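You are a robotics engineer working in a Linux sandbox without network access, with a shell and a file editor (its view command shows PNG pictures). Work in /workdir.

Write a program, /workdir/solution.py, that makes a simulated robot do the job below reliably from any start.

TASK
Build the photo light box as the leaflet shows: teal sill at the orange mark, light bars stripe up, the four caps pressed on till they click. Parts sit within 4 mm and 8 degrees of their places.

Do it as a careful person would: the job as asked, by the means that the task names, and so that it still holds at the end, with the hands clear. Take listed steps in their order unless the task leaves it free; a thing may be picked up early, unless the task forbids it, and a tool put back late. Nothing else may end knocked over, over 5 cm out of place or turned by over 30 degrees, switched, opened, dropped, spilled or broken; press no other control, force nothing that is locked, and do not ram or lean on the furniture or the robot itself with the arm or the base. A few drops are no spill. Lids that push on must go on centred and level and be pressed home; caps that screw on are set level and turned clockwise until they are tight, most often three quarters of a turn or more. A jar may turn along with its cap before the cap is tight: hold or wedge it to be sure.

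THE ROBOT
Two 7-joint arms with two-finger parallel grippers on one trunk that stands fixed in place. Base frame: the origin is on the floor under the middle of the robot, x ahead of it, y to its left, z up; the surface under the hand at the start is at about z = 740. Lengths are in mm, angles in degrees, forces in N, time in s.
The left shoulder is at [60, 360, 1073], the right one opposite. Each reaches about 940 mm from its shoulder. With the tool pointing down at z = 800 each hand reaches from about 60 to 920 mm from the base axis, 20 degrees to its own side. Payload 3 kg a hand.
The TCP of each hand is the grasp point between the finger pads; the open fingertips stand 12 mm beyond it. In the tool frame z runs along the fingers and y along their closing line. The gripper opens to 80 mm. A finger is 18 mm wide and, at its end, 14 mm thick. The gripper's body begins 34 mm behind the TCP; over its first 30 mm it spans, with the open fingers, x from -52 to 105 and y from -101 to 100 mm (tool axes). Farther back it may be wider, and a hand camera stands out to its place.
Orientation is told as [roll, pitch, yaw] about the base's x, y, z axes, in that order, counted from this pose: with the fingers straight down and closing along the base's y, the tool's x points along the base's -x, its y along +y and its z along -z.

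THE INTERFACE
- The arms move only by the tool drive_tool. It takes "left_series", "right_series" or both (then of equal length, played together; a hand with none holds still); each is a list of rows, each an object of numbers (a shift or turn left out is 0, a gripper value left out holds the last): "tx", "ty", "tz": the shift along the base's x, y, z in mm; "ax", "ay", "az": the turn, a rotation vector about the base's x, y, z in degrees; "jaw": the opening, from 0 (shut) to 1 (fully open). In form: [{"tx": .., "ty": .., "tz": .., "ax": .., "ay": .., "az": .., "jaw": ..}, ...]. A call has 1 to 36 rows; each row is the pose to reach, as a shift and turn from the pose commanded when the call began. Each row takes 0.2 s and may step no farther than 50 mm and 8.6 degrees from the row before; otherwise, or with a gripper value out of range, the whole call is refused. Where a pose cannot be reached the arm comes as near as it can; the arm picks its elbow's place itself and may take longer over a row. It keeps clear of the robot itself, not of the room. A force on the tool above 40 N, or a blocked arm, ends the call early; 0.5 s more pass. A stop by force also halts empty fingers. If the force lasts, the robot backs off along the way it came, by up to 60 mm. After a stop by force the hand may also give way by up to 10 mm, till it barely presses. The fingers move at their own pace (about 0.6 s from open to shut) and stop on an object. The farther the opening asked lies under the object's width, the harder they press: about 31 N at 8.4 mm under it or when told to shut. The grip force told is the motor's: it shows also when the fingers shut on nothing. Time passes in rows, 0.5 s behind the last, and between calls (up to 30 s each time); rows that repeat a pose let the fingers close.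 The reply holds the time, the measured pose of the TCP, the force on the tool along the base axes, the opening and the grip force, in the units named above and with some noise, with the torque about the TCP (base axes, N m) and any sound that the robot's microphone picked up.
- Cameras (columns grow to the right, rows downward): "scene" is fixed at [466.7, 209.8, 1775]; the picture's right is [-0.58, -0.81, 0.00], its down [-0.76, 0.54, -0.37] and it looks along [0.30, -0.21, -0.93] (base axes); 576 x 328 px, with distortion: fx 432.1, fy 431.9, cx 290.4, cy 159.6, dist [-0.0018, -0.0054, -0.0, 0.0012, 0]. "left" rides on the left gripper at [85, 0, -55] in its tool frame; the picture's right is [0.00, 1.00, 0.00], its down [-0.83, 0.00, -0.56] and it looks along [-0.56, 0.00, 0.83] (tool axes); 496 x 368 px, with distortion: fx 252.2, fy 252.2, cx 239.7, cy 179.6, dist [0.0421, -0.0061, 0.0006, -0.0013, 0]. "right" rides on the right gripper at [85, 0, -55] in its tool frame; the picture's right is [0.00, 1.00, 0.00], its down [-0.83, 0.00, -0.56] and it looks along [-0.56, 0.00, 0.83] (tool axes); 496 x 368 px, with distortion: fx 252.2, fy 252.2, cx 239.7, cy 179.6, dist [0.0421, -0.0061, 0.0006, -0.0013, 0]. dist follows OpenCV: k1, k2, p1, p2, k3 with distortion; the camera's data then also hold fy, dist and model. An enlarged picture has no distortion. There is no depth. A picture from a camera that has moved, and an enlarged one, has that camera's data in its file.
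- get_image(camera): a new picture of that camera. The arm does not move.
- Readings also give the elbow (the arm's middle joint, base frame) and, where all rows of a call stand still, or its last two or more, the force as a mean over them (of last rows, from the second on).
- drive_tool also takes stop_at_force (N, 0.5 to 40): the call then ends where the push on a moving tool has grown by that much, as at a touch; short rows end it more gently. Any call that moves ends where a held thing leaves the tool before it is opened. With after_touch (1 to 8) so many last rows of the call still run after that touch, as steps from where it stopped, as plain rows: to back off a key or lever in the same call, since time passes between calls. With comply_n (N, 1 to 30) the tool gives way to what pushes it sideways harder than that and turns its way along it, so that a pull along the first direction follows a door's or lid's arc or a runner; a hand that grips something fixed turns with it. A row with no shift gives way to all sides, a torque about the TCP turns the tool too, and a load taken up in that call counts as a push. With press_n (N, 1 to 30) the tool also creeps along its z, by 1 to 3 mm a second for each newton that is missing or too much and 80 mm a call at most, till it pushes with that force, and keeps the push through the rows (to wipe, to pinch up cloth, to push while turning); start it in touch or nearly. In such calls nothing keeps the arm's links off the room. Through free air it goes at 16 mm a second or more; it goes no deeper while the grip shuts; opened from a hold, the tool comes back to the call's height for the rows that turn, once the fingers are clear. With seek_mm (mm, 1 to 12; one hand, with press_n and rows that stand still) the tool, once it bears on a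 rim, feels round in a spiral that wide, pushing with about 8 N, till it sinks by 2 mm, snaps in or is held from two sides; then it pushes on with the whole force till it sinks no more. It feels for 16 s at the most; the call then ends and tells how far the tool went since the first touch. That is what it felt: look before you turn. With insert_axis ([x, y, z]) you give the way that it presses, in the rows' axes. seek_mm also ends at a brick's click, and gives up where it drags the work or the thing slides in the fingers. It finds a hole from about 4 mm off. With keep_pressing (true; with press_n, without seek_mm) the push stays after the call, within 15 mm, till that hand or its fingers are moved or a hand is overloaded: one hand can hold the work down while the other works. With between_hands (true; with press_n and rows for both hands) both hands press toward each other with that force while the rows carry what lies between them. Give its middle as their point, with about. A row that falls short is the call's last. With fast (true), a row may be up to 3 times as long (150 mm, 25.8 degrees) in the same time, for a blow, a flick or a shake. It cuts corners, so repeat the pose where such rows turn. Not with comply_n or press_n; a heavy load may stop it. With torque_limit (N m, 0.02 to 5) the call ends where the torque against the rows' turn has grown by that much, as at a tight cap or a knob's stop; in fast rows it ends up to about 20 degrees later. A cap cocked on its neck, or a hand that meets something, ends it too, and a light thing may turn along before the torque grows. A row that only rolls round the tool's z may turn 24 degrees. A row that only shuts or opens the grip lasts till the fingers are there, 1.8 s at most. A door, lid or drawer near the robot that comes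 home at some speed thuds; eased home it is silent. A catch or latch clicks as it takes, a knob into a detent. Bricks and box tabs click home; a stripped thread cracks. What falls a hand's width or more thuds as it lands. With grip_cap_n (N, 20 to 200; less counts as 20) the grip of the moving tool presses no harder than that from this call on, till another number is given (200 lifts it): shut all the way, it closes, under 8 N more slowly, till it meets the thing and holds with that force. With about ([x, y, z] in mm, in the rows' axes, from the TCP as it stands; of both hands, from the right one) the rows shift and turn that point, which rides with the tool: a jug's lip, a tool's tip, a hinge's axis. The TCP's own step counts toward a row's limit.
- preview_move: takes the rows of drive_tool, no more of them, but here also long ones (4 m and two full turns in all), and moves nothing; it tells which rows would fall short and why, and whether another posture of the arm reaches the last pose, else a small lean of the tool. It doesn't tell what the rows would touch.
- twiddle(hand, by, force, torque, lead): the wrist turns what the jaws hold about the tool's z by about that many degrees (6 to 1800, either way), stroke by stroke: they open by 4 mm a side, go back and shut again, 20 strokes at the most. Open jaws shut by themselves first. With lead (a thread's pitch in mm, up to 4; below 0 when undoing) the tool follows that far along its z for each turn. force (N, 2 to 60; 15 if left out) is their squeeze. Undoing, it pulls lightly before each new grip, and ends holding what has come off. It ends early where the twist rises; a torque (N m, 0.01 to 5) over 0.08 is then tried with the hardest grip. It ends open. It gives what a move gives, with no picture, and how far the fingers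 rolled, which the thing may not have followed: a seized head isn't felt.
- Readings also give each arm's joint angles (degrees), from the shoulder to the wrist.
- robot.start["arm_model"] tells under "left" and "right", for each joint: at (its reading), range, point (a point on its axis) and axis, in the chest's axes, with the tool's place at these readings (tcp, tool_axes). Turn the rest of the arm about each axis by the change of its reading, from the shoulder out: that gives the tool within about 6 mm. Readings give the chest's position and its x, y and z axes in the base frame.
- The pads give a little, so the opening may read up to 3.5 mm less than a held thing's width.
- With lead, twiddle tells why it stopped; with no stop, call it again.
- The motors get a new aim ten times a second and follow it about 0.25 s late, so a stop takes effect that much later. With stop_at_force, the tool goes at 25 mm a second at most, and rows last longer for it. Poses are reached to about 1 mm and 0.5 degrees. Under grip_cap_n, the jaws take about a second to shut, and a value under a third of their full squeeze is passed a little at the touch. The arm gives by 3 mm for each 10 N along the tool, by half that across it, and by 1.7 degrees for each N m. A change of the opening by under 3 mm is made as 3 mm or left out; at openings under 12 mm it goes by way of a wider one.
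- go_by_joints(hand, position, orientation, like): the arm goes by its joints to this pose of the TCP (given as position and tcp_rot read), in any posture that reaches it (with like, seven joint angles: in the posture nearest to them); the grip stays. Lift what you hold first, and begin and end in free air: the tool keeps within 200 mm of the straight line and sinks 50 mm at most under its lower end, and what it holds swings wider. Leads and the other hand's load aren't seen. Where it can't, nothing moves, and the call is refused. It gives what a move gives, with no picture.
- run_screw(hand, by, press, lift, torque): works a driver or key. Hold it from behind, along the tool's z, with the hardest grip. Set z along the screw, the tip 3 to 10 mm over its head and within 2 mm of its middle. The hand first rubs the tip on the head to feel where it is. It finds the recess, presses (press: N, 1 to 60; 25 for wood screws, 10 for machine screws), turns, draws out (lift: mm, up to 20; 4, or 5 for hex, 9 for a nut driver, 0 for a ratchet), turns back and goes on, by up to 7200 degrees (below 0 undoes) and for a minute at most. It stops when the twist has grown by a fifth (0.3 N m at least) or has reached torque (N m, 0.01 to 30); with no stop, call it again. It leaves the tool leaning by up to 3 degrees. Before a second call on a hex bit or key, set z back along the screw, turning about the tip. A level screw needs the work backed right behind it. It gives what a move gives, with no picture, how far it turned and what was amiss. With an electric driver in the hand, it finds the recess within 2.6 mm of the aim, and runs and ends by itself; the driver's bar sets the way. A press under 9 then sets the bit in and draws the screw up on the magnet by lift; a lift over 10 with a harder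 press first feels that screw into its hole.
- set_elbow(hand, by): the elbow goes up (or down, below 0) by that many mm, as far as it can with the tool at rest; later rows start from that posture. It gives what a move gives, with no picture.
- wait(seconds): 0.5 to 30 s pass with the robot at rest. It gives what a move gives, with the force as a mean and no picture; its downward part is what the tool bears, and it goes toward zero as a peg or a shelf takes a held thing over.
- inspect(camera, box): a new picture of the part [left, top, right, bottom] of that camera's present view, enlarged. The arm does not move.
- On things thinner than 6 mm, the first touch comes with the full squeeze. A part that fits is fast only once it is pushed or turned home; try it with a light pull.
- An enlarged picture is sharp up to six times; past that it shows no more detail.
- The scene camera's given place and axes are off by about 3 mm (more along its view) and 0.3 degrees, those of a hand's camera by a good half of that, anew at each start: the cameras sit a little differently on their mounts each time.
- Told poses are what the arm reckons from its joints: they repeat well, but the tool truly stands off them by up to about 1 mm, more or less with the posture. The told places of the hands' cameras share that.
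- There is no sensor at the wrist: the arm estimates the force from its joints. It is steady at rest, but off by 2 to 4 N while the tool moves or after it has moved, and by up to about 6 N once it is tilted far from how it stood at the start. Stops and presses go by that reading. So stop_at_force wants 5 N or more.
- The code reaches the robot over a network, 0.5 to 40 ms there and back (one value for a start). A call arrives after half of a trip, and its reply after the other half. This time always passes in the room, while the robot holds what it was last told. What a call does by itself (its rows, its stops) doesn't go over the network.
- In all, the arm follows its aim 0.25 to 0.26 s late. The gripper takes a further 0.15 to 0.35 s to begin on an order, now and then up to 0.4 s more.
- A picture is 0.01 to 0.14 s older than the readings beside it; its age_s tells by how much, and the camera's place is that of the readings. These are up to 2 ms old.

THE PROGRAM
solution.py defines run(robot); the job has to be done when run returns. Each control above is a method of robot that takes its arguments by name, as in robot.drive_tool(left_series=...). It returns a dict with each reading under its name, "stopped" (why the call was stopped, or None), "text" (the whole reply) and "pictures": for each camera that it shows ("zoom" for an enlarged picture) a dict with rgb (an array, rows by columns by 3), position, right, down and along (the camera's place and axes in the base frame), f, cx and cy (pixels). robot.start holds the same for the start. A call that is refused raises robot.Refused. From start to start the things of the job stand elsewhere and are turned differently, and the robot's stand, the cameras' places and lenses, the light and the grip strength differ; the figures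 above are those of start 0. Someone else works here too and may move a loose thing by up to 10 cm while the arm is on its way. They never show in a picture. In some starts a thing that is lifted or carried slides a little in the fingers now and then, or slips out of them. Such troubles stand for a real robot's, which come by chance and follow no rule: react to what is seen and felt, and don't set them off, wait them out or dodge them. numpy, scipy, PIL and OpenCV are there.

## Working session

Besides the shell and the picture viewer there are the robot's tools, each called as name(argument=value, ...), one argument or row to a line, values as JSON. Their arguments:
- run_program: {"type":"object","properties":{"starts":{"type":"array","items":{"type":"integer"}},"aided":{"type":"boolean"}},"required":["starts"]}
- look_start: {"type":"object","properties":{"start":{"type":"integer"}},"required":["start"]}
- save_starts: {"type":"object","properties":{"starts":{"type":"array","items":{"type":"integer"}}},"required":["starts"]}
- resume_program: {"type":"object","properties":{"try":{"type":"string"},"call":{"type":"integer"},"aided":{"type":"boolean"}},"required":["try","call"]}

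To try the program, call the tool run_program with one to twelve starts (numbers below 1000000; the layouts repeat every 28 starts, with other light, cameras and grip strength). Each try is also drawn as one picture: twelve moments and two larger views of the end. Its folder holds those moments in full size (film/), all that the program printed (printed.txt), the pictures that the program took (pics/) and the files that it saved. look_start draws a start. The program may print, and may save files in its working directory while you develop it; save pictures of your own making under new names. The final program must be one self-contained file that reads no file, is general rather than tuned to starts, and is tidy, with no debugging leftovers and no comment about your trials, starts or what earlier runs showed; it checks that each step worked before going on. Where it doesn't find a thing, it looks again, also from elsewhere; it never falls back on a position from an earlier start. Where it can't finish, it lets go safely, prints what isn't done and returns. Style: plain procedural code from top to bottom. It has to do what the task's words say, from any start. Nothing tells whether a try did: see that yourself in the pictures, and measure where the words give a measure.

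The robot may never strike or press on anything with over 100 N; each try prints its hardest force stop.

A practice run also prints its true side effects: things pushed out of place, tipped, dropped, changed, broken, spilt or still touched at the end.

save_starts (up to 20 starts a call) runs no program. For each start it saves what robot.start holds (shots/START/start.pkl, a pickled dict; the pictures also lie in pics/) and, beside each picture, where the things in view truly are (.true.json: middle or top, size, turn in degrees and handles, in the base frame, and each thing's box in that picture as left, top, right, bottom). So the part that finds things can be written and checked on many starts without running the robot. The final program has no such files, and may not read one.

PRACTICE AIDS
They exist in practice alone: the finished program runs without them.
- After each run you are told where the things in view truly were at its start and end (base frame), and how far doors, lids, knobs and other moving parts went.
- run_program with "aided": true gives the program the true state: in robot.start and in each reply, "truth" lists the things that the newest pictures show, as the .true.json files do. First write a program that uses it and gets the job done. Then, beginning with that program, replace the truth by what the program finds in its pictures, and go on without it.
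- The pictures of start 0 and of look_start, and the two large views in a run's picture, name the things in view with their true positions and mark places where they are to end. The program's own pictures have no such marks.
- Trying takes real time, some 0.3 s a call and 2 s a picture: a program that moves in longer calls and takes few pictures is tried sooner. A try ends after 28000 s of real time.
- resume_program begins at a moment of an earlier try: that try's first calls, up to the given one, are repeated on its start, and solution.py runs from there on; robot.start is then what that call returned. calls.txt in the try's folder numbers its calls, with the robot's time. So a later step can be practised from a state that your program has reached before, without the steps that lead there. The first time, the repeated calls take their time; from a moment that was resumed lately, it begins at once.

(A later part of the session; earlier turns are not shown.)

```bash
cd /workdir; cat src/e_lost.py src/f_plan.py
```

```text
# ---------------------------------------------------------------- finding a part again, however it lies

LOOK_ALIKE = [("diffuser", "roof", "base"), ("backdrop", "bar", "plinth"), ("post",) + SLABS + BEAMS]
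OVER = pose(turn=(180, 0, 0))
# Parts that are known by a patch on one face: the patch's colour and its shape.
MARKS = dict(plinth=[("plinth", drum(24, (21.9, 22)))],
             bar=[("bar", block(40, 3, (9.9, 10))), ("diffuser", block(58, 6, (0, 0.1)))])


def region_of(view, solid):
    region = np.zeros(view["image"].shape[:2], np.uint8)
    cv2.fillConvexPoly(region, cv2.convexHull(project(view, corners([solid], 2)).round().astype(np.int32)), 1)
    return region > 0


def evidence(view, part, colour):
    """For each pixel, how much it speaks for the part. A post is known by its streaks, any other by a colour."""
    if colour in view:
        return view[colour]
    scale = view["f"] / (view["eye"][2, 3] - TABLE)
    if part.kind == "post":
        gx, gy = (slope.mean(2) for slope in slopes(view, 0.7))
        signs = np.dstack([gx * gx - gy * gy, 2 * gx * gy]) / (gx * gx + gy * gy + 25 ** 2)[..., None]
    else:
        signs = 2 * colour_mask(view, colour).astype(np.float32) - 1
        spot = put(inv(S.bench), on_plane(view, np.indices(signs.shape[::-1]).T, TABLE))[:, 0].reshape(signs.shape)
        signs[(spot < S.front - 70) | (spot > S.back + 60)] = 0
    alike = next((names for names in LOOK_ALIKE if colour in names[:3]), ()) + (part.kind, "post")
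    for other in S.parts:
        for solid in moved(other.at, KINDS[other.kind].solids) if not other.lost else ():
            region = region_of(view, solid)
            if other.kind in alike:
                signs[region] = 0
            elif part.kind != "post":
                signs[region] = np.maximum(signs[region], -0.15)
    for solid in moved(view["tool"], finger_solids(view["opening"])):
        signs[region_of(view, solid)] = 0
    signs[[0, -1]] = signs[:, [0, -1]] = 0
    view[colour] = cv2.GaussianBlur(signs, (0, 0), (2.0 if part.kind == "post" else 1.0) * scale)
    return view[colour]


def skin(solid, count):
    """Points spread evenly over a solid about its middle, and their normals."""
    _, half, is_round = solid
    spots = 2 * ((np.arange(count)[:, None] * (0.8192, 0.6710, 0.5497) + 0.37) % 1) - 1
    axis = np.searchsorted(np.cumsum(1 / half) / (1 / half).sum(), (np.arange(count) + 0.5) / count)
    normals = np.eye(3)[axis] * np.sign(spots)
    spots = np.where(normals != 0, normals, spots)
    if is_round:
        spots[:, :2] = unit(spots[:, :2]) * np.abs(spots[:, :2]).max(1, keepdims=True)
        normals[axis < 2] = spots[axis < 2] * (1, 1, 0)
    return spots * half, normals


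def agreement(view, signs, name, mark, poses):
    """From -1 to 1, how well the evidence agrees with a solid of the part at each of these poses of its middle."""
    middles, turns = poses[:, :3, 3], poses[:, :3, :3]
    ray = unit(view["eye"][:3, 3] - middles)
    if name == "post":
        axis = middles[:, None] + np.linspace(-58, 58, 10)[:, None] * turns[:, None, :, 2]
        side = np.cross(ray, turns[:, :, 2])
        x, y = unit(np.diff(project(view, axis[:, [0, -1]]), axis=1)).transpose(2, 0, 1)
        streaks = [dot(sample(signs, project(view, axis + offset * unit(side)[:, None])),
                       np.dstack([y * y - x * x, -2 * x * y])).mean((1, 2)) for offset in (-8, -3, 3, 8)]
        return (np.min(streaks, 0) + np.mean(streaks, 0) / 3) * np.minimum(4 * norm(side), 1)
    points, normals = skin(mark, 150)
    offset = (mark[0] - KINDS[name].solids[0][0])[:3, 3]
    facing = np.maximum(ray[:, None] @ turns @ normals.T, 0)[:, 0] * (normals @ offset >= 0)
    seen = sample(signs, project(view, middles[:, None] + (points + offset) @ turns.transpose(0, 2, 1)))
    return (facing * seen).sum(1) / np.sqrt(facing.sum(1) * 75 + 1)


def rough_poses(part, views, near, radius, colour, mark):
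    """Some poses, within a radius of a point, at which the part explains the pictures well."""
    random = np.random.default_rng(0)
    at, half, is_round = KINDS[part.kind].solids[0]
    signs = [evidence(view, part, colour) for view in views]
    room, found, many = S.furniture[:-1] + part_solids([part]), [], 12000
    tries = np.tile(np.eye(4), (many, 1, 1))
    tilts = np.radians(random.choice([0, 0, 0, 0, 20, 45, 70, 80, 90, 90, 90], many))
    tries[:, :3, :3] = Rotation.from_euler("ZXZ", np.c_[random.uniform(0, 7, many), tilts,
                                                        random.integers(0, 4, many) * np.pi / 2]).as_matrix()
    tries = tries @ OVER if mark[0][2, 3] < at[2, 3] else tries
    heights = TABLE + np.abs(tries[:, 2, :3]) @ half + random.exponential(22, many)
    for k, view in enumerate(views):
        odds = norm(signs[k]) ** 2 if part.kind == "post" else np.maximum(signs[k], 0)
        pixels = np.c_[np.nonzero(odds + 1)[::-1]]
        odds = (odds.ravel().astype(float) + 1e-6) * (norm(on_plane(view, pixels, heights.mean()) - near) < 2 * radius + 200)
        picks = pixels[random.choice(len(odds), len(heights[k::len(views)]), p=odds / odds.sum())]
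        tries[k::len(views), :3, 3] = on_plane(view, picks, heights[k::len(views), None])

    def shape(poses):
        return poses[:, :3, :3] * half @ poses[:, :3, :3].transpose(0, 2, 1)

    def merit(poses):
        score = np.mean([agreement(view, s, part.kind, mark, poses) for view, s in zip(views, signs)], 0)
        score -= 0.05 * (norm((poses[:, :3, 3] - near)[:, :2]) / radius) ** 4
        for other in found:
            apart, unlike = norm(poses[:, :3, 3] - other[:3, 3]), norm(norm(shape(poses) - shape(other[None])))
            score -= apart < half.max() if is_round else apart + unlike < half.max() / 2
        best = np.argsort(-score)[:400]
        gap = gaps(poses[best, None], half[None] * (0.8 if is_round else 1), room)
        return best[np.argsort(0.01 * np.maximum(np.abs(gap) - 4, 0) - score[best])]

    for _ in range(2 if is_round or part.kind in MARKS else 3):
        poses = tries
        for size in 0.78 ** np.arange(14):
            best = merit(poses)[:int(15 + 120 * size)]
            noise = random.normal(size=(1200, 6)) * random.uniform(0.2, 1.3, (1200, 1)) * size
            noise[:len(best)] = 0
            poses = poses[np.resize(best, 1200)]
            poses[:, :3, 3] += noise[:, :3] * (3 + half.max() / 10)
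            poses[:, :3, :3] = poses[:, :3, :3] @ Rotation.from_rotvec(noise[:, 3:] * 0.25).as_matrix()
        found.append(poses[0])
    return [T @ inv(at) for T in found]


def ways_to_lie(name, at):
    """Poses that are hard to tell from this one by colour alone."""
    middle, _, is_round = KINDS[name].solids[0]
    centre = at @ middle
    level = pose(centre[:3, 3])
    level[:3, :3] = np.c_[centre[:3, 0], unit(np.cross(UP, centre[:3, 0])), np.zeros(3)]
    level[:3, 2] = np.cross(level[:3, 0], level[:3, 1])
    poses = [centre, centre @ OVER]
    if is_round:
        level = pose(centre[:3, 3])
        poses += [level, level @ OVER] + [level @ flat((0, 0, 0), yaw) @ pose(turn=(0, 90, 0)) for yaw in range(0, 360, 45)]
    elif name in BEAMS + ("sill",):
        poses += [level @ pose(turn=(roll, 0, 0)) for roll in range(-90, 270, 30)]
    elif name == "post":
        poses = [T @ pose(z * UP) for T in poses for z in (-12, -4, 4, 12)]
        if abs(centre[2, 2]) > 0.7:
            poses += [pose((*centre[:2, 3], z)) @ middle for z in (FELT - 4, TABLE + DECK)]
        poses = [T @ flat((0, 0, 0), yaw) for T in poses for yaw in (0, 45)]
    lowest = dict(post=-0.7, bar=-2, cap=-2, plinth=-2).get(name, -0.01)
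    return [T @ inv(middle) for T in poses if T[2, 2] > lowest]


def marks_of(name):
    return MARKS.get(name, [(name, KINDS[name].solids[0])])


def telltale(part, views, at):
    """How well that shows which tells this pose from like ones: a post's pin, any other part's colours."""
    if part.kind == "post":
        return fit(views, pin_outline, at, np.full(6, 0.3))[1]
    middle = (at @ KINDS[part.kind].solids[0][0])[None]
    return np.mean([agreement(view, evidence(view, part, colour), part.kind, mark, middle)[0]
                    for view in views for colour, mark in marks_of(part.kind)])


def best_fit(part, views, guess):
    """The best fit of the part near a guess, in a pose that none of its like takes up; and its merit."""
    kind = KINDS[part.kind]
    middle, half, is_round = kind.solids[0]
    search = np.r_[4, 4, 4, np.minimum(np.degrees(4 / np.sqrt(half @ half - half ** 2)), 20)]
    search[5] *= kind.turns < 24
    fits = [fit(views, kind.outline, T, search, search, middle) for T in ways_to_lie(part.kind, guess)]
    others = part_solids([other for other in S.parts if other.kind != part.kind])
    room = gaps(np.array([[T @ middle] for T, _ in fits]), half[None] * (0.7 if is_round else 1), S.furniture[:1] + others)
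    return max(((T, (support + 0.3 * telltale(part, views, T)) * (gap > -4)) for (T, support), gap in zip(fits, room)),
               key=lambda f: f[1])


def looks_at(point, subjects, margin, turns):
    """For each set of points, pictures of it from the sides that these turns of the hand give."""
    views = []
    for turn in turns:
        hand = overlook(point, turn + 10 * (S.attempt % 2))
        views.append([picture(hand, [], points, margin) for points in subjects])
    return list(zip(*views))


def find_again(part):
    """Looks for a lost part, first about its last place, then on the trays and between them."""
    kind = KINDS[part.kind]
    spots = sorted([tray_middle(name) for name in TRAYS] + [S.base.at[:3, 3]], key=lambda s: norm(s - part.at[:3, 3]))
    found = []
    for near, radius in [(np.r_[part.at[:2, 3], TABLE], 130)] + [(spot, 220) for spot in spots]:
        views, = looks_at(near, [near + ring(radius, 0, 12)[:, :3]], 20, (0, 70, 140))
        guesses = [best_fit(part, views, T)[0] for colour, mark in marks_of(part.kind)
                   for T in rough_poses(part, views, near, radius, colour, mark)]
        if norm(part.origin[:2, 3] - near[:2]) < radius:
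            guesses.append(best_fit(part, views, part.origin)[0])
        closer = looks_at(near, [corners(moved(T, kind.solids)) for T in guesses], 15, (140, 70, 0))
        found += [best_fit(part, views, T) for views, T in zip(closer, guesses)]
        at, merit = max(found, key=lambda f: f[1])
        if merit > 0.55:
            break
    if merit < 0.42:
        raise Trouble(f"the {part.kind} was not found")
    part.at, part.lost, part.spread = at, False, np.array([3, 3, 2, 2, 2, 2.0 * (kind.turns < 24)])


def find_base_again():
    """Looks for the base after it has been moved; what stands on it has gone along."""
    for turn in (0, 45, 90, 135):
        hand = overlook(S.base.at[:3, 3], turn)
        for at in sightings(hand, picture(hand, S.parts), "base")[:1]:
            at = flat((*at[:2, 3], S.base.at[2, 3]), yaw_of(at))
            for part in placed(*KINDS):
                part.at = at @ inv(S.base.at) @ part.at
            S.base.at, S.base.lost = at, False
            return
    raise Trouble("the base was not found")


# ---------------------------------------------------------------- choosing a hand and a grip

# How far above its place a part first meets something.
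ENTRY = dict(base=0, plinth=12, post=SOCKET_DEPTH, backdrop=POST_TOP - DECK, diffuser=POST_TOP - DECK,
             sill=POST_TOP - DECK, rail=27.5, bar=19.5, cap=9.5, roof=15)
TIPPED = ("plinth", "post", "cap")      # these can be tipped up between the fingers when they have fallen over


def open_width(name):
    return KINDS[name].width + (16 if name in SLABS else 14)


def hover_height(name):
    return ENTRY[name] + (46 if name in SLABS else 25)


def grip_of(way, skew=0):
    """The tool's pose in the frame of the part that it holds."""
    return way.pads @ pose(turn=(skew, 0, 0)) @ pose(turn=(0, way.lean, 0)) @ DOWN @ pose(-PAD * UP)


def ways_to_hold(hand, name):
    """The ways to hold a part: where the pads sit, how the tool leans and what that costs in sureness."""
    tall = name in SLABS or name == "post"
    ways = []
    for lean in (0, -10, 10, -20, 20, -30, 30, -40, 40, -45, 45, -50, 50):
        dip = 9.5 * np.sin(np.radians(abs(lean))) - PAD_TIP * (1 - np.cos(np.radians(lean)))
        for along in (0, -15, 15, -30, 30, -45, 45) if name in SLABS + BEAMS else (0,):
            for higher in (0, 4) if name in SLABS else (0,) if tall else (0, 6 + dip, 9) if name in BEAMS else (dip,):
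                for yaw in range(0, 180, 15) if name == "roof" else (0,):
                    ways.append(SimpleNamespace(
                        pads=flat((along, 0, KINDS[name].grip_height + higher), yaw), lean=lean,
                        cost=(lean / (20 if tall else 12)) ** 2 + (along / 30) ** 2 + higher / 4 * (name in SLABS + BEAMS)))
    tools = np.array([grip_of(way) for way in ways])
    room = gaps(tools[:, None] @ np.array([s[0] for s in PALM]), np.array([s[1] for s in PALM]), KINDS[name].solids)
    for way, T in zip(ways, tools):
        view = foreseen(hand, T)
        way.cost += 3 * (not inside(view, project(view, KINDS[name].tips), 12).any())
    return [way for way, gap in zip(ways, room) if gap > 2]


def strain(hand, tools, heights):
    """What it costs the arm to stand at these heights above these tool poses."""
    cost = np.zeros(len(tools))
    for height in heights:
        span, twist, _, _ = posture(hand, raised(tools, height))
        here = (np.maximum(span - STRETCH_LIMIT + 30, 0) / 20) ** 2 + (np.maximum(np.abs(twist) - 135, 0) / 15) ** 2
        here += 0.002 * np.abs(twist - 45 * SIDE[hand])
        cost = np.maximum(cost, np.where((span < STRETCH_LIMIT) & (np.abs(twist) < TWIST_LIMIT - 4), here, np.inf))
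    return cost


def way_out(pads):
    """The direction, as near to upward as may be, in which open fingers leave a part from these pads."""
    return unit(UP - pads[..., 2:3, 1] * pads[..., :3, 1])


def crowding(hand, part, tools, heights, out=UP, width=None):
    """What it costs to come so near to other things with open fingers."""
    gap = np.min([clearance(hand, raised(raised(tools, h, out), 4), width or open_width(part.kind), leave_out=[part])
                  for h in heights], 0)
    return np.where(gap > 3, (np.maximum(12 - gap, 0) / 4) ** 2, np.inf)


def best_turns(hand, part, at, ways, heights, skews=(0,), falls=(0,)):
    """For each way to hold the part at that pose: the least cost, and the turn, skew and fall that give it."""
    turns = KINDS[part.kind].turns
    options = [(flat((0, 0, 0), 360 * k / turns), skew) for k in range(turns) for skew in skews]
    tools = np.array([at @ turn @ grip_of(way, skew) for way in ways for turn, skew in options])
    out = way_out(np.array([at @ turn @ way.pads for way in ways for turn, _ in options]))
    base = np.tile([(skew / 5) ** 2 for _, skew in options], len(ways)) + strain(hand, tools, heights)
    base += (tools[:, 2, 1] / 0.15) ** 2 * (turns == 24)
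    costs = np.full((len(tools), len(falls)), np.inf)
    usable = np.isfinite(base) & (tools[:, 2, 2] < -0.5)
    for column, fall in enumerate(falls if usable.any() else ()):
        costs[usable, column] = base[usable] + fall / 3 + 3 * (fall > 0) + crowding(
            hand, part, tools[usable], {max(h, fall) for h in heights}, out[usable])
    costs = costs.reshape(len(ways), -1)
    return costs.min(1), [options[i // len(falls)] + (falls[i % len(falls)],) for i in costs.argmin(1)]


def plan_for(hand, part, place, afresh=False):
    """The best way for that hand to bring the part to a place on the base: from where it is, or from a fresh grip."""
    name = part.kind
    ways = ways_to_hold(hand, name)
    skews = (0, -4, 4, -8, 8, -12, 12, -16, 16) if name in SLABS else (0,)
    falls = (0, 5, 10, 15, 20, 25, 30, 40, 50) if name in SLABS else (0,)
    top = hover_height(name)
    pick_cost, picks = best_turns(hand, part, part.at, ways, (0, 30, 60), skews)
    place_cost, places = best_turns(hand, part, S.base.at @ place, ways, (0, top / 2, top), falls=falls)
    cost = np.array([way.cost for way in ways]) + (0 if afresh else pick_cost) + place_cost
    best = cost.argmin()
    return SimpleNamespace(action=fetch, cost=cost[best], hand=hand, part=part, way=ways[best], pick_turn=picks[best][0],
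                           skew=picks[best][1], place=place @ places[best][0], fall=places[best][2], tries=0)


def free_spot(hand, part, grips, pitches=(0,), room=14):
    """The best place on a tray for the part, pitched by one of these angles, that allows these grips; and its cost."""
    middle, half, _ = KINDS[part.kind].solids[0]
    half = half + (room - 14, 0, 0)
    lies = [pose(turn=(0, pitch, 0)) for pitch in pitches]
    lies = [raised(lie, np.abs(lie[2, :3]) @ half + S.base.at[2, 3] - TABLE) @ inv(middle) for lie in lies]
    spots = []
    for name, tray in S.trays.items():
        low, high = np.array([TRAYS[name]["x"], TRAYS[name]["y"]]).T
        poses = np.array([flat((x, y, 0), yaw) for x in range(low[0], high[0], 22) for y in range(low[1], high[1], 22)
                          for yaw in range(0, 360, 45)])
        poses = (poses[:, None] @ lies).reshape(-1, 4, 4)
        centres, extent = (poses @ middle)[:, :2, 3], np.abs(poses[:, :2, :3]) @ half + 10
        poses = tray @ poses[((centres - extent > low) & (centres + extent < high)).all(1)]
        spots += list(poses[gaps((poses @ middle)[:, None], half[None], S.holders + part_solids([part])) > 14])
    spots = np.reshape(spots, (-1, 4, 4))
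    cost = norm(spots[:, :3, 3] - part.at[:3, 3]) / 200 + 1 - (spots @ grips[0])[:, :3, 0] @ (part.at @ grips[0])[:3, 0]
    for grip in grips:
        cost += np.where((spots @ grip)[:, 2, 2] < -0.4, strain(hand, spots @ grip, (0, 60)), np.inf)
    spots, cost = spots[np.isfinite(cost)], cost[np.isfinite(cost)]
    if not len(spots):
        return part.origin, np.inf
    cost += sum(crowding(hand, part, spots @ grip, (0,)) for grip in grips)
    return spots[cost.argmin()], cost.min()


def fallen(part):
    return tilt_of(part.at) > 50


def slanted(height, lean, back, cost=0, pitches=(0,), then=()):
    """A way to hold a part from any side; pitches: how it is put down; then: the grips that are to follow."""
    return SimpleNamespace(pads=pose(height * UP + put(pose(turn=(0, lean, 0)), back * UP)), lean=lean,
                           cost=cost + back / 3, pitches=pitches, then=list(then))


def ways_to_right(part):
    """The ways to tip a fallen part up by a quarter turn, or else to lay it down where that can be done."""
    post = part.kind == "post"
    height = KINDS["post"].grip_height if post else KINDS[part.kind].solids[0][0][2, 3]
    sides = [(s, back) for s in SIGNS for back in (3, 6, 9, 12)]
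    if tilt_of(part.at) > 135:
        ways = [slanted(height, s * 135, back, 0, (-s * 108,)) for s, back in sides]
        return ways + [slanted(height, 180, 3, 30, (180,), [grip_of(slanted(height, -135, 9))])]
    tipping = slanted(height, -55 if post else -45, 9)
    return [slanted(height, s * lean, back, lean / 20, (0,) if post else (-s * 18,))
            for s, back in sides for lean in ((45, 55, 65) if post else (45,))] + [
        slanted(along, s * lean, back, 30 + abs(lean - 90) / 5, (-s * 90,), [flat((0, 0, 0), 90 + s * 90) @ grip_of(tipping)])
        for s, back in sides for lean in (65, 90, 115) for along in ((70, 30, 115) if post else (height,))]


def plan_to_shift(hand, part):
    """The best way for that hand to put the part down in the open, nearer to upright if it has fallen over."""
    ways = ways_to_right(part) if fallen(part) else [
        SimpleNamespace(**vars(way), pitches=(0,), then=[]) for way in ways_to_hold(hand, part.kind)]
    costs, picks = best_turns(hand, part, part.at, ways, (0, 30, 60))
    costs += [way.cost for way in ways]
    best = SimpleNamespace(cost=np.inf)
    for index in np.argsort(costs):
        if costs[index] + 5 >= best.cost:
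            break
        spot, cost = free_spot(hand, part, [grip_of(ways[index])] + ways[index].then, ways[index].pitches)
        if costs[index] + cost < best.cost:
            best = SimpleNamespace(action=fetch, cost=costs[index] + cost, hand=hand, part=part, way=ways[index],
                                   pick_turn=picks[index][0], skew=0, place=None, spot=spot)
    return best


def sides_of(name):
    """Frames in the middle of a box-shaped part, turned in all 24 ways, with its half sizes along their axes."""
    middle, half, _ = KINDS[name].solids[0]
    frames = [middle @ pose(turn=turn) for turn in Rotation.create_group("O").as_rotvec(degrees=True)]
    return [(frame, (half @ np.abs(frame[:3, :3])).round(1)) for frame in frames]


def ways_to_grab(part):
    """The ways to take a plate or a beam by any edge from above, with the fingers askew to it if need be."""
    ways = []
    for (frame, (length, width, height)), skew, lean in product(
            sides_of(part.kind), range(-65, 66, 5), (0, -20, 20, -40, 40)):
        askew, plate = pose(turn=(skew, 0, 0)), width < 2
        axes, lying = part.at @ frame @ askew @ pose(turn=(0, lean, 0)), part.at @ frame
        if width > 15 or axes[2, 2] < 0.55 or ((lying @ askew)[2, 2] < lying[2, 2] - 0.05 if plate else abs(skew) > 30):
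            continue
        upright = frame[2, 2] > 0.5 or (frame[2, 2] < -0.5 and part.kind != "bar")
        for along, depth in product(np.unique(np.linspace(-1, 1, 7) * max(length - 14, 0)),
                                    (3, 6) if height < 2 else (7, 12, 17)):
            edge, slant = frame @ pose((along, 0, height)), depth * np.tan(np.radians(skew))
            ways.append(SimpleNamespace(
                edge=edge, skew=skew, lean=lean, depth=depth, span=2 * height * plate, upright=upright,
                pads=edge @ askew @ pose((0, -slant / 2, PAD_TIP - depth)), opening=2 * width + abs(slant) + 11,
                cost=(skew / (25 if plate else 12)) ** 2 + (lean / 20) ** 2 + (along / 30) ** 2 + 60 / depth + 12 * (not upright)))
    return ways


def scoop_path(at, way):
    """Tool poses that raise a plate's edge on one pad, about its far edge, till shutting the fingers will right it."""
    start, edge, pads, side = at @ grip_of(way), at @ way.edge, at @ way.pads, np.sign(way.skew)
    sweep = abs(way.skew) - np.degrees(np.arcsin(min((way.opening / 2 - 1.5) / max(way.span, 1), 1)))
    if sweep < 3:
        return [start]
    poses = [pose(put(edge @ pose(-way.span * UP, (side * t * sweep, 0, 0)), way.span * UP) - edge[:3, 3]
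                  - side * (7.5 + way.span / 15 * t) * pads[:3, 1]) @ start for t in np.linspace(0, 1, 16)]
    return [start] + poses + [raised(poses[-1], min(way.depth - way.span / 6 - 2, 0) * t, pads[:3, 2]) for t in (0.3, 0.6, 1)]


def plan_to_grab(hand, part, place):
    """The best way for that hand to take a plate or a beam however it lies."""
    best, ways = SimpleNamespace(cost=np.inf), ways_to_grab(part)
    then = plan_for(hand, part, place, afresh=True) if part.kind in SLABS else SimpleNamespace(cost=0)
    tools = np.array([part.at @ grip_of(way) for way in ways])
    costs = strain(hand, tools, (0, 60)) + [way.cost + then.cost for way in ways]
    costs[clearance(hand, raised(tools, 4), 10, leave_out=[part]) < -4] = np.inf
    for index in np.argsort(costs):
        way = ways[index]
        if costs[index] >= best.cost:
            break
        if gaps(*arm_boxes(hand, tools[[index]], PALM), moved(part.at, KINDS[part.kind].solids))[0] > 3:
            path = np.array(scoop_path(part.at, way)[::-3] + [tools[index]])
            cost = costs[index] + crowding(hand, part, path, (0, 25), way_out(part.at @ way.pads), way.opening).max()
            if cost < best.cost:
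                best = SimpleNamespace(action=salvage, cost=cost, hand=hand, part=part, way=way, place=None, spot=part.at,
                                       then=then)
    return best


def choose(parts, place):
    """What to do next: right a fallen part, else bring one to the place, else get one out of where it lies badly."""
    standing = [part for part in parts if not fallen(part)]
    for some, planner in (([part for part in parts if fallen(part) and part.kind in TIPPED], plan_to_shift),
                          (standing, lambda hand, part: plan_for(hand, part, place)),
                          ([part for part in standing if part.kind not in SLABS], plan_to_shift),
                          ([part for part in parts if part.kind in SLABS + BEAMS],
                           lambda hand, part: plan_to_grab(hand, part, place))):
        plans = [planner(hand, part) for hand in S.hands for part in some]
        if any(np.isfinite(plan.cost) for plan in plans):
            return min(plans, key=lambda plan: plan.cost)
    for part in parts:
        part.lost = True
    raise Trouble(f"no hand can bring the {parts[0].kind} to its place")
```

```bash
cd /workdir; cat src/g_build.py
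```

```text
# ---------------------------------------------------------------- measuring a part from close by

def landmarks(part):
    """A few points on the part that a picture of it should show."""
    if part.kind == "post" and part.place is not None:
        return put(part.at, corners([block(9, 9, (SHOULDER - 15, SHOULDER)), block(4, 4, (POST_LENGTH,) * 2)]))
    return put(part.at, corners(KINDS[part.kind].solids))


def look(hand, part, margin=8):
    return picture(hand, [part], landmarks(part), margin)


def measure(part, views, spread, search):
    """The part's pose from pictures of it, and the share of its edges that agree."""
    pivot = pose((0 if part.kind in SLABS else KINDS[part.kind].grip_height) * UP)
    return fit(views, KINDS[part.kind].outline, part.at, spread, search, pivot)


def near_tip(part):
    """The tip of the held part that is nearest to the hand's camera."""
    return max(KINDS[part.kind].tips, key=lambda tip: put(part.in_hand, tip)[0])


def upper_corner(part):
    return near_tip(part) + 2 * KINDS[part.kind].solids[0][1][2] * UP


def measure_in_hand(hand, slides=(2,), swings=(0,)):
    """Finds how the held part sits between the pads: as before, or slid down and swung by about these amounts."""
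    part, kind = S.held, KINDS[S.held.kind]
    guesses = [raised(tool(hand) @ pose(PAD * UP, (0, swing, 0)) @ pose(-PAD * UP) @ part.in_hand, -slide)
               for slide in slides for swing in swings]
    views = [picture(hand, [part], np.vstack([corners(moved(T, kind.solids)) for T in guesses]), 9)]
    if part.kind in SLABS:
        views.append(picture(hand, [part], put(guesses[0], [near_tip(part), upper_corner(part)]), 8))
    elif part.kind == "post":
        views.append(picture(hand, [part], np.array(guesses)[:, :3, 3], 22))
    elif part.kind == "roof":
        views.append(picture(hand, [part], corners(moved(guesses[0], kind.solids[1:])), 9))
    T, pivot = views[0]["tool"], inv(part.in_hand) @ pose(PAD * UP)
    pivot = pose(pivot[:3, 3], (0, 0, yaw_of(pivot)))
    spin = 1.5 if part.kind == "roof" else 0.3
    snug = (0.9, 0.3, 0.6, 0.4, 0.4, spin) if part.kind in SLABS else (0.3, 0.3, 0.3, 0.4, 0.4, spin)
    wide = (1, 0.4, 6, 0.4, 0.4 if part.kind in SLABS else 5, spin)
    at, support = fit(views, kind.outline, T @ part.in_hand, snug, snug, pivot)
    slid, better = max((fit(views, kind.outline, guess, wide, wide, pivot) for guess in guesses), key=lambda f: f[1])
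    part.in_hand = inv(T) @ (slid if better > support + 0.1 else at)


def follow_slide(hand, slides=(0,)):
    """Finds by which of these amounts the held plate has slid down, and tells whether it still hangs level.

    Its foot is hard to see over the box, so this goes by its upper corner or, where that does not show, its upper edge.
    """
    part, corner = S.held, upper_corner(S.held)
    poses = [raised(tool(hand) @ part.in_hand, -slide) for slide in slides]
    view = picture(hand, [part], np.array([put(T, corner) for T in poses]), 7)
    end = fixed([line(corner - (0, 1.2, 0), corner + (0, 1.2, 0), 20)])
    seen = np.minimum([fit([view], end, T, (0.4, 0.3, 0.4, 0, 0, 0))[1] for T in poses], 0.6)
    if seen.max() > 0.45:
        part.in_hand = inv(tool(hand)) @ poses[seen.argmax()]
        return True
    top = fixed([rectangle(69.45, 1.5, corner[2], (100, 20), 0.4)])
    at, support = fit([view], top, poses[0], (0.2, 0.3, 0.2, 0, 10, 0), (0, 0.5, 0, 0, 20, 0),
                      pose(put(inv(part.in_hand), PAD * UP)))
    return support > 0.4 and abs(turn_of(inv(poses[0]) @ at)[1]) < 6


def squared_up(in_hand, name):
    """How a part that stands so between the open pads will sit once they have shut on it."""
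    pads, across = pose(PAD * UP), in_hand[1, :3]
    is_round = KINDS[name].turns == 24 or name == "roof"
    flat_side = unit(across * ((1, 1, 0) if is_round else np.abs(across) == np.abs(across).max()))
    turn = np.degrees(np.cross(in_hand[:3, :3] @ flat_side, (0, 1, 0)))
    in_hand = pads @ pose(turn=turn) @ inv(pads) @ in_hand
    return pose((0, -(in_hand @ KINDS[name].solids[0][0])[1, 3], 0)) @ in_hand


# ---------------------------------------------------------------- taking a part and letting go of it

def close_in(hand, goal, out=UP):
    """Brings the open fingers round what they are to take; tells whether they got there."""
    follow(hand, [raised(goal, 45, out), raised(goal, 20, out)], 20)
    align(hand, raised(goal, 20, out), [PAD * UP], 0.6)
    stopped = shift(hand, goal[:3, 3] - tool(hand)[:3, 3], 4, stop_at_force=10)
    return not stopped or norm((goal - tool(hand))[:3, 3]) < 2.5


def reach_for(hand, part, reach, out, width):
    """Looks at the part from close by, twice, and brings the fingers round it."""
    if S.busy == hand and twisted(hand):
        park(hand)
    set_opening(hand, width)
    stand = raised(part.at @ reach, 60, out)
    travel(hand, viewpoint(hand, stand, landmarks(part), [part], part.at if part.kind in SLABS else None))
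    first = look(hand, part, 10)
    at, support = measure(part, [first], part.spread, part.spread)
    if support < 0.45:
        raise missing(part)
    part.at = at
    if not close_in(hand, at @ reach, out):
        raise missing(part)
    second, spread = look(hand, part), np.r_[1.5, 1.5, 1.5, part.spread[3:] / 6]
    if measure(part, [second], spread, spread)[1] < 0.3:
        raise missing(part)
    part.at = part.origin = measure(part, [first, second], spread, spread)[0]


def take(hand, part):
    """Shuts the fingers on the part between them and lifts it a little."""
    set_opening(hand, 0)
    part.in_hand = squared_up(inv(tool(hand)) @ part.at, part.kind)
    S.held = part
    if opening(hand) > thickness(part, part.in_hand) + 6 or not holding(hand) or shift(hand, 30 * UP, 4, stop_at_force=25):
        let_go(hand)
        raise missing(part)


def fetch(plan):
    hand, part = plan.hand, plan.part
    part.at = part.at @ plan.pick_turn
    reach_for(hand, part, grip_of(plan.way, plan.skew), way_out(part.at @ plan.way.pads), open_width(part.kind))
    take(hand, part)
    measure_in_hand(hand)


def let_go(hand):
    part, S.held = S.held, None
    part.at = tool(hand) @ part.in_hand
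    set_opening(hand, max(open_width(part.kind), opening(hand) + 8))


def lower(hand, depth, force):
    """Goes straight down by that much, slowly at both ends; tells whether something stopped it."""
    start = tool(hand)
    slow = np.arange(1, min(depth, 9), 1.0)
    end = np.arange(depth, max(depth - 7, slow.max(initial=0)), -1.0)[::-1]
    depths = np.r_[slow, np.arange(slow.max(initial=0) + 4, end.min(initial=depth), 4.0), end]
    return drive(hand, [raised(start, -d) for d in depths], stop_at_force=force)


def set_down(hand, at):
    """Sets the held part down at that pose, away from the box, and lets go of it."""
    part = S.held
    travel(hand, raised(at, 35) @ inv(part.in_hand))
    lower(hand, 38, 6)
    let_go(hand)
    part.origin, part.lost = at, True
    shift(hand, 70 * UP, 10)


def grip_afresh(plan):
    """Stands the held plate on a tray, lets it settle between the fingers and takes it as planned."""
    hand, part, reach = plan.hand, plan.part, grip_of(plan.way)
    spot, cost = free_spot(hand, part, [reach, inv(part.in_hand)], room=30)
    if not np.isfinite(cost):
        return
    travel(hand, raised(spot, 45) @ inv(part.in_hand))
    lower(hand, 50, 6)
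    part.at, S.held = spot, None
    for _ in range(3):
        spot = part.at
        set_opening(hand, 11)
        follow(hand, [spot @ reach], 8)
        align(hand, spot @ reach, [PAD * UP], 1)
        set_opening(hand, 0)
        at, support = measure(part, [look(hand, part, 25)], (12, 1, 1, 0.5, 0.2, 0.5), (25, 1.5, 1, 0, 0, 0))
        part.at = spot @ pose(((inv(spot) @ at)[0, 3] * (support > 0.45), 0, 0))
        if norm((part.at - spot)[:3, 3]) < 3:
            break
    take(hand, part)
    measure_in_hand(hand)


# ---------------------------------------------------------------- getting a fallen plate or beam back

def meeting(giver, held, taken):
    """Where to hold a part for the other hand, so that both tools lean alike toward each other; and what it costs."""
    at, a, b = np.eye(4), held[:3, 2], taken[:3, 2]
    at[:3, :3] = Rotation.align_vectors([unit(np.array([0.3, 0, -1])), (0, -SIDE[giver], 0)],
                                        [unit(a + b), unit(a - b)])[0].as_matrix()
    middle = np.r_[np.clip(S.base.at[0, 3], 450, 660), np.clip(S.held.origin[1, 3], -120, 120), TABLE + 310]
    at[:3, 3] = middle - put(at, (held + taken)[:3, 3] / 2)
    hand = PALM + finger_solids(50)
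    gap = gaps(*arm_boxes(giver, (at @ held)[None], hand), moved(at @ taken, hand))[0]
    cost = strain(giver, (at @ held)[None], (0,))[0] + strain(other_hand(giver), (at @ taken)[None], (0,))[0]
    return at, cost - a @ b + (30 - gap) / 5 if gap > 8 else np.inf


def withdraw(hand):
    set_opening(hand, 45)
    shift(hand, -70 * tool(hand)[:3, 2], 12)
    park(hand)


def hand_over(grip):
    """Passes the held part to the other hand, which takes it with that grip."""
    giver, taker, part = S.busy, other_hand(S.busy), S.held
    held, width = inv(part.in_hand), thickness(part, inv(grip)) + 24
    travel(giver, meeting(giver, held, grip)[0] @ held)
    part.at = tool(giver) @ part.in_hand
    set_opening(taker, width)
    follow(taker, [max((part.at @ grip @ pose((0, 45 * s, -80)) for s in SIGNS), key=lambda T: T[2, 3] - T[0, 3])], 42)
    rest()
    spread = (4, 1, 5, 1 if part.kind in SLABS else 8, 6, 1)
    at, support = fit([look(taker, part, 20)], KINDS[part.kind].outline, part.at, spread, spread, held @ pose(PAD * UP))
    part.at = at if support > 0.45 else part.at
    follow(taker, [part.at @ grip @ pose(-45 * UP)], 20)
    if not drive(taker, between(taker, tool(taker), part.at @ grip, 5), stop_at_force=14):
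        set_opening(taker, 0)
    if opening(taker) > width - 12 or not holding(taker, inv(grip)):
        raise Trouble(f"the {taker} hand did not get hold of the {part.kind}")
    part.in_hand, S.busy = squared_up(inv(tool(taker)) @ part.at, part.kind), taker
    withdraw(giver)


def same_poses(name):
    """The turns of a plate or a beam that leave it as it was."""
    middle = KINDS[name].solids[0][0]
    turns = [(0, 0, 0), (0, 0, 180)] + [(180, 0, 0), (0, 180, 0)] * (name != "bar")
    return [middle @ pose(turn=turn) @ inv(middle) for turn in turns]


def turn_upright(hand):
    """Has the other hand hold the part by an end or a corner and roll it, and takes it back by its upper side."""
    part, half = S.held, KINDS[S.held.kind].solids[0][1]
    ends = [grip_of(SimpleNamespace(pads=frame @ pose((s * (length - 16), 0, height - 10 - 6 * abs(s))), lean=45 * s))
            for frame, (length, width, height) in sides_of(part.kind) if width == half.min() and height == half.max()
            for s in (SIGNS if length > 20 else (0,))]
    upper = grip_of(SimpleNamespace(pads=pose(KINDS[part.kind].grip_height * UP), lean=0))
    options = list(product(ends, [turn @ upper for turn in same_poses(part.kind)]))
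    costs = [meeting(hand, inv(part.in_hand), end)[1] + meeting(other_hand(hand), end, grip)[1] for end, grip in options]
    if not np.isfinite(min(costs)):
        raise Trouble(f"the hands cannot turn the {part.kind} over")
    for grip in options[np.argmin(costs)]:
        hand_over(grip)


def salvage(plan):
    """Takes a plate or a beam as it lies and gets it upright between the fingers."""
    hand, part, way = plan.hand, plan.part, plan.way
    reach_for(hand, part, grip_of(way), way_out(part.at @ way.pads), way.opening)
    path = scoop_path(tool(hand) @ inv(grip_of(way)), way)[1:]
    if path:
        drive(hand, path, stop_at_force=25)
        pads = way.edge @ pose((PAD_TIP - max(way.depth, way.span / 6 + 2)) * UP)
        part.at = tool(hand) @ inv(grip_of(SimpleNamespace(pads=pads, lean=way.lean)))
    take(hand, part)
    if not way.upright:
        turn_upright(hand)
    part.in_hand = min((part.in_hand @ turn for turn in same_poses(part.kind)), key=lambda T: T[2, 2])
    part.at = tool(hand) @ part.in_hand
    if part.kind in SLABS:
        S.plan = plan.then
        grip_afresh(S.plan)
    else:
        plan.spot = free_spot(hand, part, [inv(part.in_hand)])[0]


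# ---------------------------------------------------------------- the base

def arms_at_roof():
    """For each hand, the boxes of its arm in all the ways in which it reaches the roof."""
    arms = []
    for hand in S.hands:
        tools = np.array([loose("roof")[0].at @ flat((0, 0, 0), yaw) @ grip_of(way)
                          for way in ways_to_hold(hand, "roof") for yaw in (0, 180)])
        arms.append(arm_boxes(hand, tools[np.isfinite(strain(hand, tools, (0,)))], PALM))
    return arms


def working_spot():
    """Where between the trays the hands reach the base well, and the finished box does not bar the way to the roof."""
    room = part_solids([S.base]) + [solid for name, tray in S.trays.items()
                                    for solid in moved(tray, [block(TRAYS[name]["x"], TRAYS[name]["y"], (-8, 20))])]
    shifts = put(S.bench, [(x, y, 0) for x in range(-200, 151, 5) for y in range(-100, 101, 5)]) - S.bench[:3, 3]
    cost = 0.02 * norm(shifts) ** 2
    for name, weight in (("rail", 2), ("bar", 1)):
        away = S.base.at[:3, 3] + shifts - S.shoulder[nearest_hand(tray_middle(name))]
        cost += weight * np.maximum(norm(away[:, :2]) - 690, 0) ** 2
    arms, best = arms_at_roof(), None
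    for by in shifts[np.argsort(cost)]:
        at, way = pose(by) @ S.base.at, np.array([[pose(t * by + 16 * UP) @ S.base.at] for t in (0.3, 0.6, 1)])
        along = put(inv(S.bench) @ at, corners([block(95, 95, 0)]))[:, 0]
        if not by.any() or (gaps(way, np.array([[95.0, 95, 16]]), room).min() > 12
                            and along.min() > S.front - 20 and along.max() < S.back + 15):
            best = at if best is None else best
            if any((gaps(*arm, moved(at, [block(88, 88, (0, 172))])) > 12).any() for arm in arms):
                return at
    return best


def measure_base(hand, turn=3):
    """Measures the base anew; gives its pose as this hand sees it from where it stands."""
    at, support = measure(S.base, [look(hand, S.base)], (2, 2, 1.5, 0.3, 0.3, 0.5), (6, 6, 2, 0, 0, turn))
    if support < 0.4:
        raise missing(S.base)
    S.base.at = flat(at[:3, 3], yaw_of(at))
    return at


def draw_base_near():
    """Slides the bare base by its peg to where both hands can work on it."""
    way = (working_spot() - S.base.at)[:3, 3]
    if norm(way) < 15:
        return
    hand = nearest_hand(S.base.at[:3, 3])
    ways = ways_to_hold(hand, "base")
    facing = flat((0, 0, 0), heading(hand, S.base.at[:3, 3]) - yaw_of(S.base.at))
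    tools = np.array([facing @ grip_of(way) for way in ways])
    cost = strain(hand, S.base.at @ tools, (0, 60)) + crowding(hand, S.base, S.base.at @ tools, (0,))
    if not np.isfinite(cost.min()):
        return
    reach = tools[(cost + [way.cost for way in ways]).argmin()]
    set_opening(hand, 26)
    travel(hand, raised(S.base.at @ reach, 90))
    measure_base(hand)
    if not close_in(hand, S.base.at @ reach):
        raise missing(S.base)
    set_opening(hand, 0)
    if opening(hand) < 5:
        raise missing(S.base)
    shift(hand, 3 * UP, 2)
    start = tool(hand)[:3, 3]
    for _ in range(4):
        if not shift(hand, start + way - tool(hand)[:3, 3], 2.5, stop_at_force=16):
            break
    S.base.at = pose((tool(hand)[:3, 3] - start) * (1, 1, 0)) @ S.base.at
    set_opening(hand, 26)
    shift(hand, 120 * UP, 25)
    rest()
    measure_base(hand, turn=10)


# ---------------------------------------------------------------- putting a part in its place

NUDGES = [(0, 0, 0), (0, 0, 0), (0.8, 0.6, 0), (-0.8, -0.6, 0), (0.8, -0.6, 0), (-0.8, 0.6, 0)]


def measure_placed(hand, parts, near):
    """Measures parts of the box anew, from two sides."""
    points, views = np.vstack([landmarks(part) for part in parts]), []
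    for shun in (False, True):
        travel(hand, viewpoint(hand, near, points, parts, shun=tool(hand) if shun else None))
        rest()
        views.append([look(hand, part) for part in parts])
    for part, both in zip(parts, zip(*views)):
        at, support = measure(part, both, (2, 2, 1.5, 0.5, 0.5, 1), (4, 4, 2, 0, 0, 1.5 * (part.kind in BEAMS)))
        if support < 0.3:
            raise missing(S.base)
        part.at = at


def measure_opening(hand):
    """Looks at the rails and bars between which the roof is to go."""
    over = drawn_in(hand, flat(S.base.at[:3, 3], heading(hand, S.base.at[:3, 3])) @ pose((-30, 0, 290)) @ DOWN)
    travel(hand, over)
    set_opening(hand, 80)
    measure_placed(hand, placed(*BEAMS), over)


def find_place(hand, name, place, hover):
    """Looks at what the part is to meet and gives its place in the room."""
    if name == "roof":
        beams = placed(*BEAMS)
        errors = [inv(S.base.at @ beam.place) @ beam.at for beam in beams]
        off = sum(error[1, 3] * beam.at[:3, 1] for error, beam in zip(errors, beams)) / 2
        return pose(off * (1, 1, 0)) @ S.base.at @ flat((0, 0, 0), np.mean([yaw_of(e) for e in errors])) @ place
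    if name in ("plinth", "post"):
        rim = put(S.base.at @ pose(place[:3, 3] * (1, 1, 0)), SOCKET_EDGES[:, :3] - (PITCH, PITCH, 0))
        rim = rim if name == "post" else put(S.base.at, all_round(SOCKET_EDGES)[::4, :3])
        travel(hand, viewpoint(hand, hover, rim, [S.base]))
        rest()
        base = measure_base(hand)
        if name == "plinth":
            return S.base.at @ place
        guess = base @ pose((place[0, 3] - PITCH, place[1, 3] - PITCH, 0))
        at, support = fit([picture(hand, [S.base], rim, 12)], fixed([SOCKET_EDGES]), guess, (1.5, 1.5, 0, 0, 0, 0),
                          (2, 2, 0, 0, 0, 0))
        mouth = put(at if support > 0.6 else guess, (PITCH, PITCH, DECK))
        return flat(mouth - SOCKET_DEPTH * UP, yaw_of(base @ place))
    posts = [min(placed("post"), key=lambda post: norm(post.place[:2, 3] - tip[:2]))
             for tip in put(place, KINDS[name].tips)]
    measure_placed(hand, posts, hover)
    seen = np.array([put(post.at, SHOULDER * UP) for post in posts])
    meant = np.array([put(S.base.at @ post.place, SHOULDER * UP) for post in posts])
    a, b = meant - meant.mean(0), seen - seen.mean(0)
    turn = np.degrees(np.arctan2(np.cross(a, b)[:, 2].sum(), dot(a[:, :2], b[:, :2]).sum()))
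    return flat(seen.mean(0), turn) @ pose(-meant.mean(0)) @ S.base.at @ place


def heights_over(hand, target):
    """How high the held part's tips still are over their places."""
    return put(inv(target) @ tool(hand) @ S.held.in_hand, KINDS[S.held.kind].tips)[:, 2]


def press_cap(hand, target):
    """Pushes on till the cap is heard to snap, or bears a firm push at its full depth."""
    before = S.now[hand + "_force"][2]
    for _ in range(14):
        if any("snap" in sound or "click" in sound for sound in S.heard):
            return True
        if S.now[hand + "_force"][2] - min(before, 0) > 28 or drive(hand, [raised(tool(hand), -1.5)] * 2):
            break
    return heights_over(hand, target).mean() < 0.3


def insert(plan, target):
    """Lowers the held part from over its place into it; tells whether it went all the way."""
    hand, part, name = plan.hand, plan.part, plan.part.kind
    if name in SLABS and not follow_slide(hand, np.arange(0, 18, 1.5)) and plan.tries < 3:
        return False
    tips = put(part.in_hand, KINDS[name].tips)
    if name in SLABS:
        align(hand, raised(target, ENTRY[name] + 32) @ inv(part.in_hand), tips, 0.5)
        if lower(hand, 28, 7):
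            return False
    align(hand, raised(target, ENTRY[name] + 4) @ inv(part.in_hand), tips, 0.3)
    if name in SLABS:
        lower(hand, 19, 8)
        if plan.tries < 4 and not follow_slide(hand):
            return False
    S.heard = []
    for force in (8, 13):
        lower(hand, heights_over(hand, target).mean() + (0 if plan.fall else 3) - plan.fall, force)
        if not plan.fall + 2.5 < heights_over(hand, target).mean() < ENTRY[name] - (1 if name == "cap" else 3):
            break
    if name == "cap":
        if heights_over(hand, target).mean() > 4.5:
            act("drive_tool", **{hand + "_series": [{}] * 2}, press_n=12, seek_mm=3, insert_axis=[0, 0, -1])
        return heights_over(hand, target).mean() < 4.5 and press_cap(hand, target)
    return heights_over(hand, target).mean() < plan.fall + (15 if name in SLABS + ("post",) else 2.5 if name == "roof" else 4)


def in_place(hand, part):
    """Whether a part that was let go is seen where it belongs, from here or from farther off."""
    for again in (False, True):
        if again:
            travel(hand, viewpoint(hand, raised(tool(hand), 30), landmarks(part), [part],
                                   part.at if part.kind in SLABS else None))
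        rest()
        at, support = measure(part, [look(hand, part)], (2, 2, 2, 1, 1, 1), (2, 2, 4, 1, 1, 1))
        if support > 0.38 and norm(put(inv(part.at) @ at, KINDS[part.kind].tips) - KINDS[part.kind].tips).max() < 4 + 3 * again:
            return True
    return False


def seat(plan):
    hand, part, name = plan.hand, plan.part, plan.part.kind
    hover = raised(S.base.at @ plan.place, hover_height(name)) @ inv(part.in_hand)
    target = find_place(hand, name, plan.place, hover)
    aim = target @ pose(NUDGES[plan.tries % len(NUDGES)])
    aside = 0.3 * (S.base.at - aim)[:3, 3] * (1, 1, 0) * (name == "post")
    travel(hand, pose(aside) @ raised(aim, hover_height(name)) @ inv(part.in_hand))
    if name not in SLABS:
        measure_in_hand(hand, (5, 14) if name == "post" else (2,), (0, -8, 8) if plan.tries else (0,))
    plan.tries += 1
    if not insert(plan, aim):
        shift(hand, (hover_height(name) - heights_over(hand, target).mean()) * UP, 8)
        if name in SLABS:
            grip_afresh(plan)
        raise Trouble(f"the {name} did not go in")
    let_go(hand)
    part.at, part.place = target, plan.place
    shift(hand, 70 * UP, 15)
    if not in_place(hand, part):
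        part.place = None
        raise missing(part)
```

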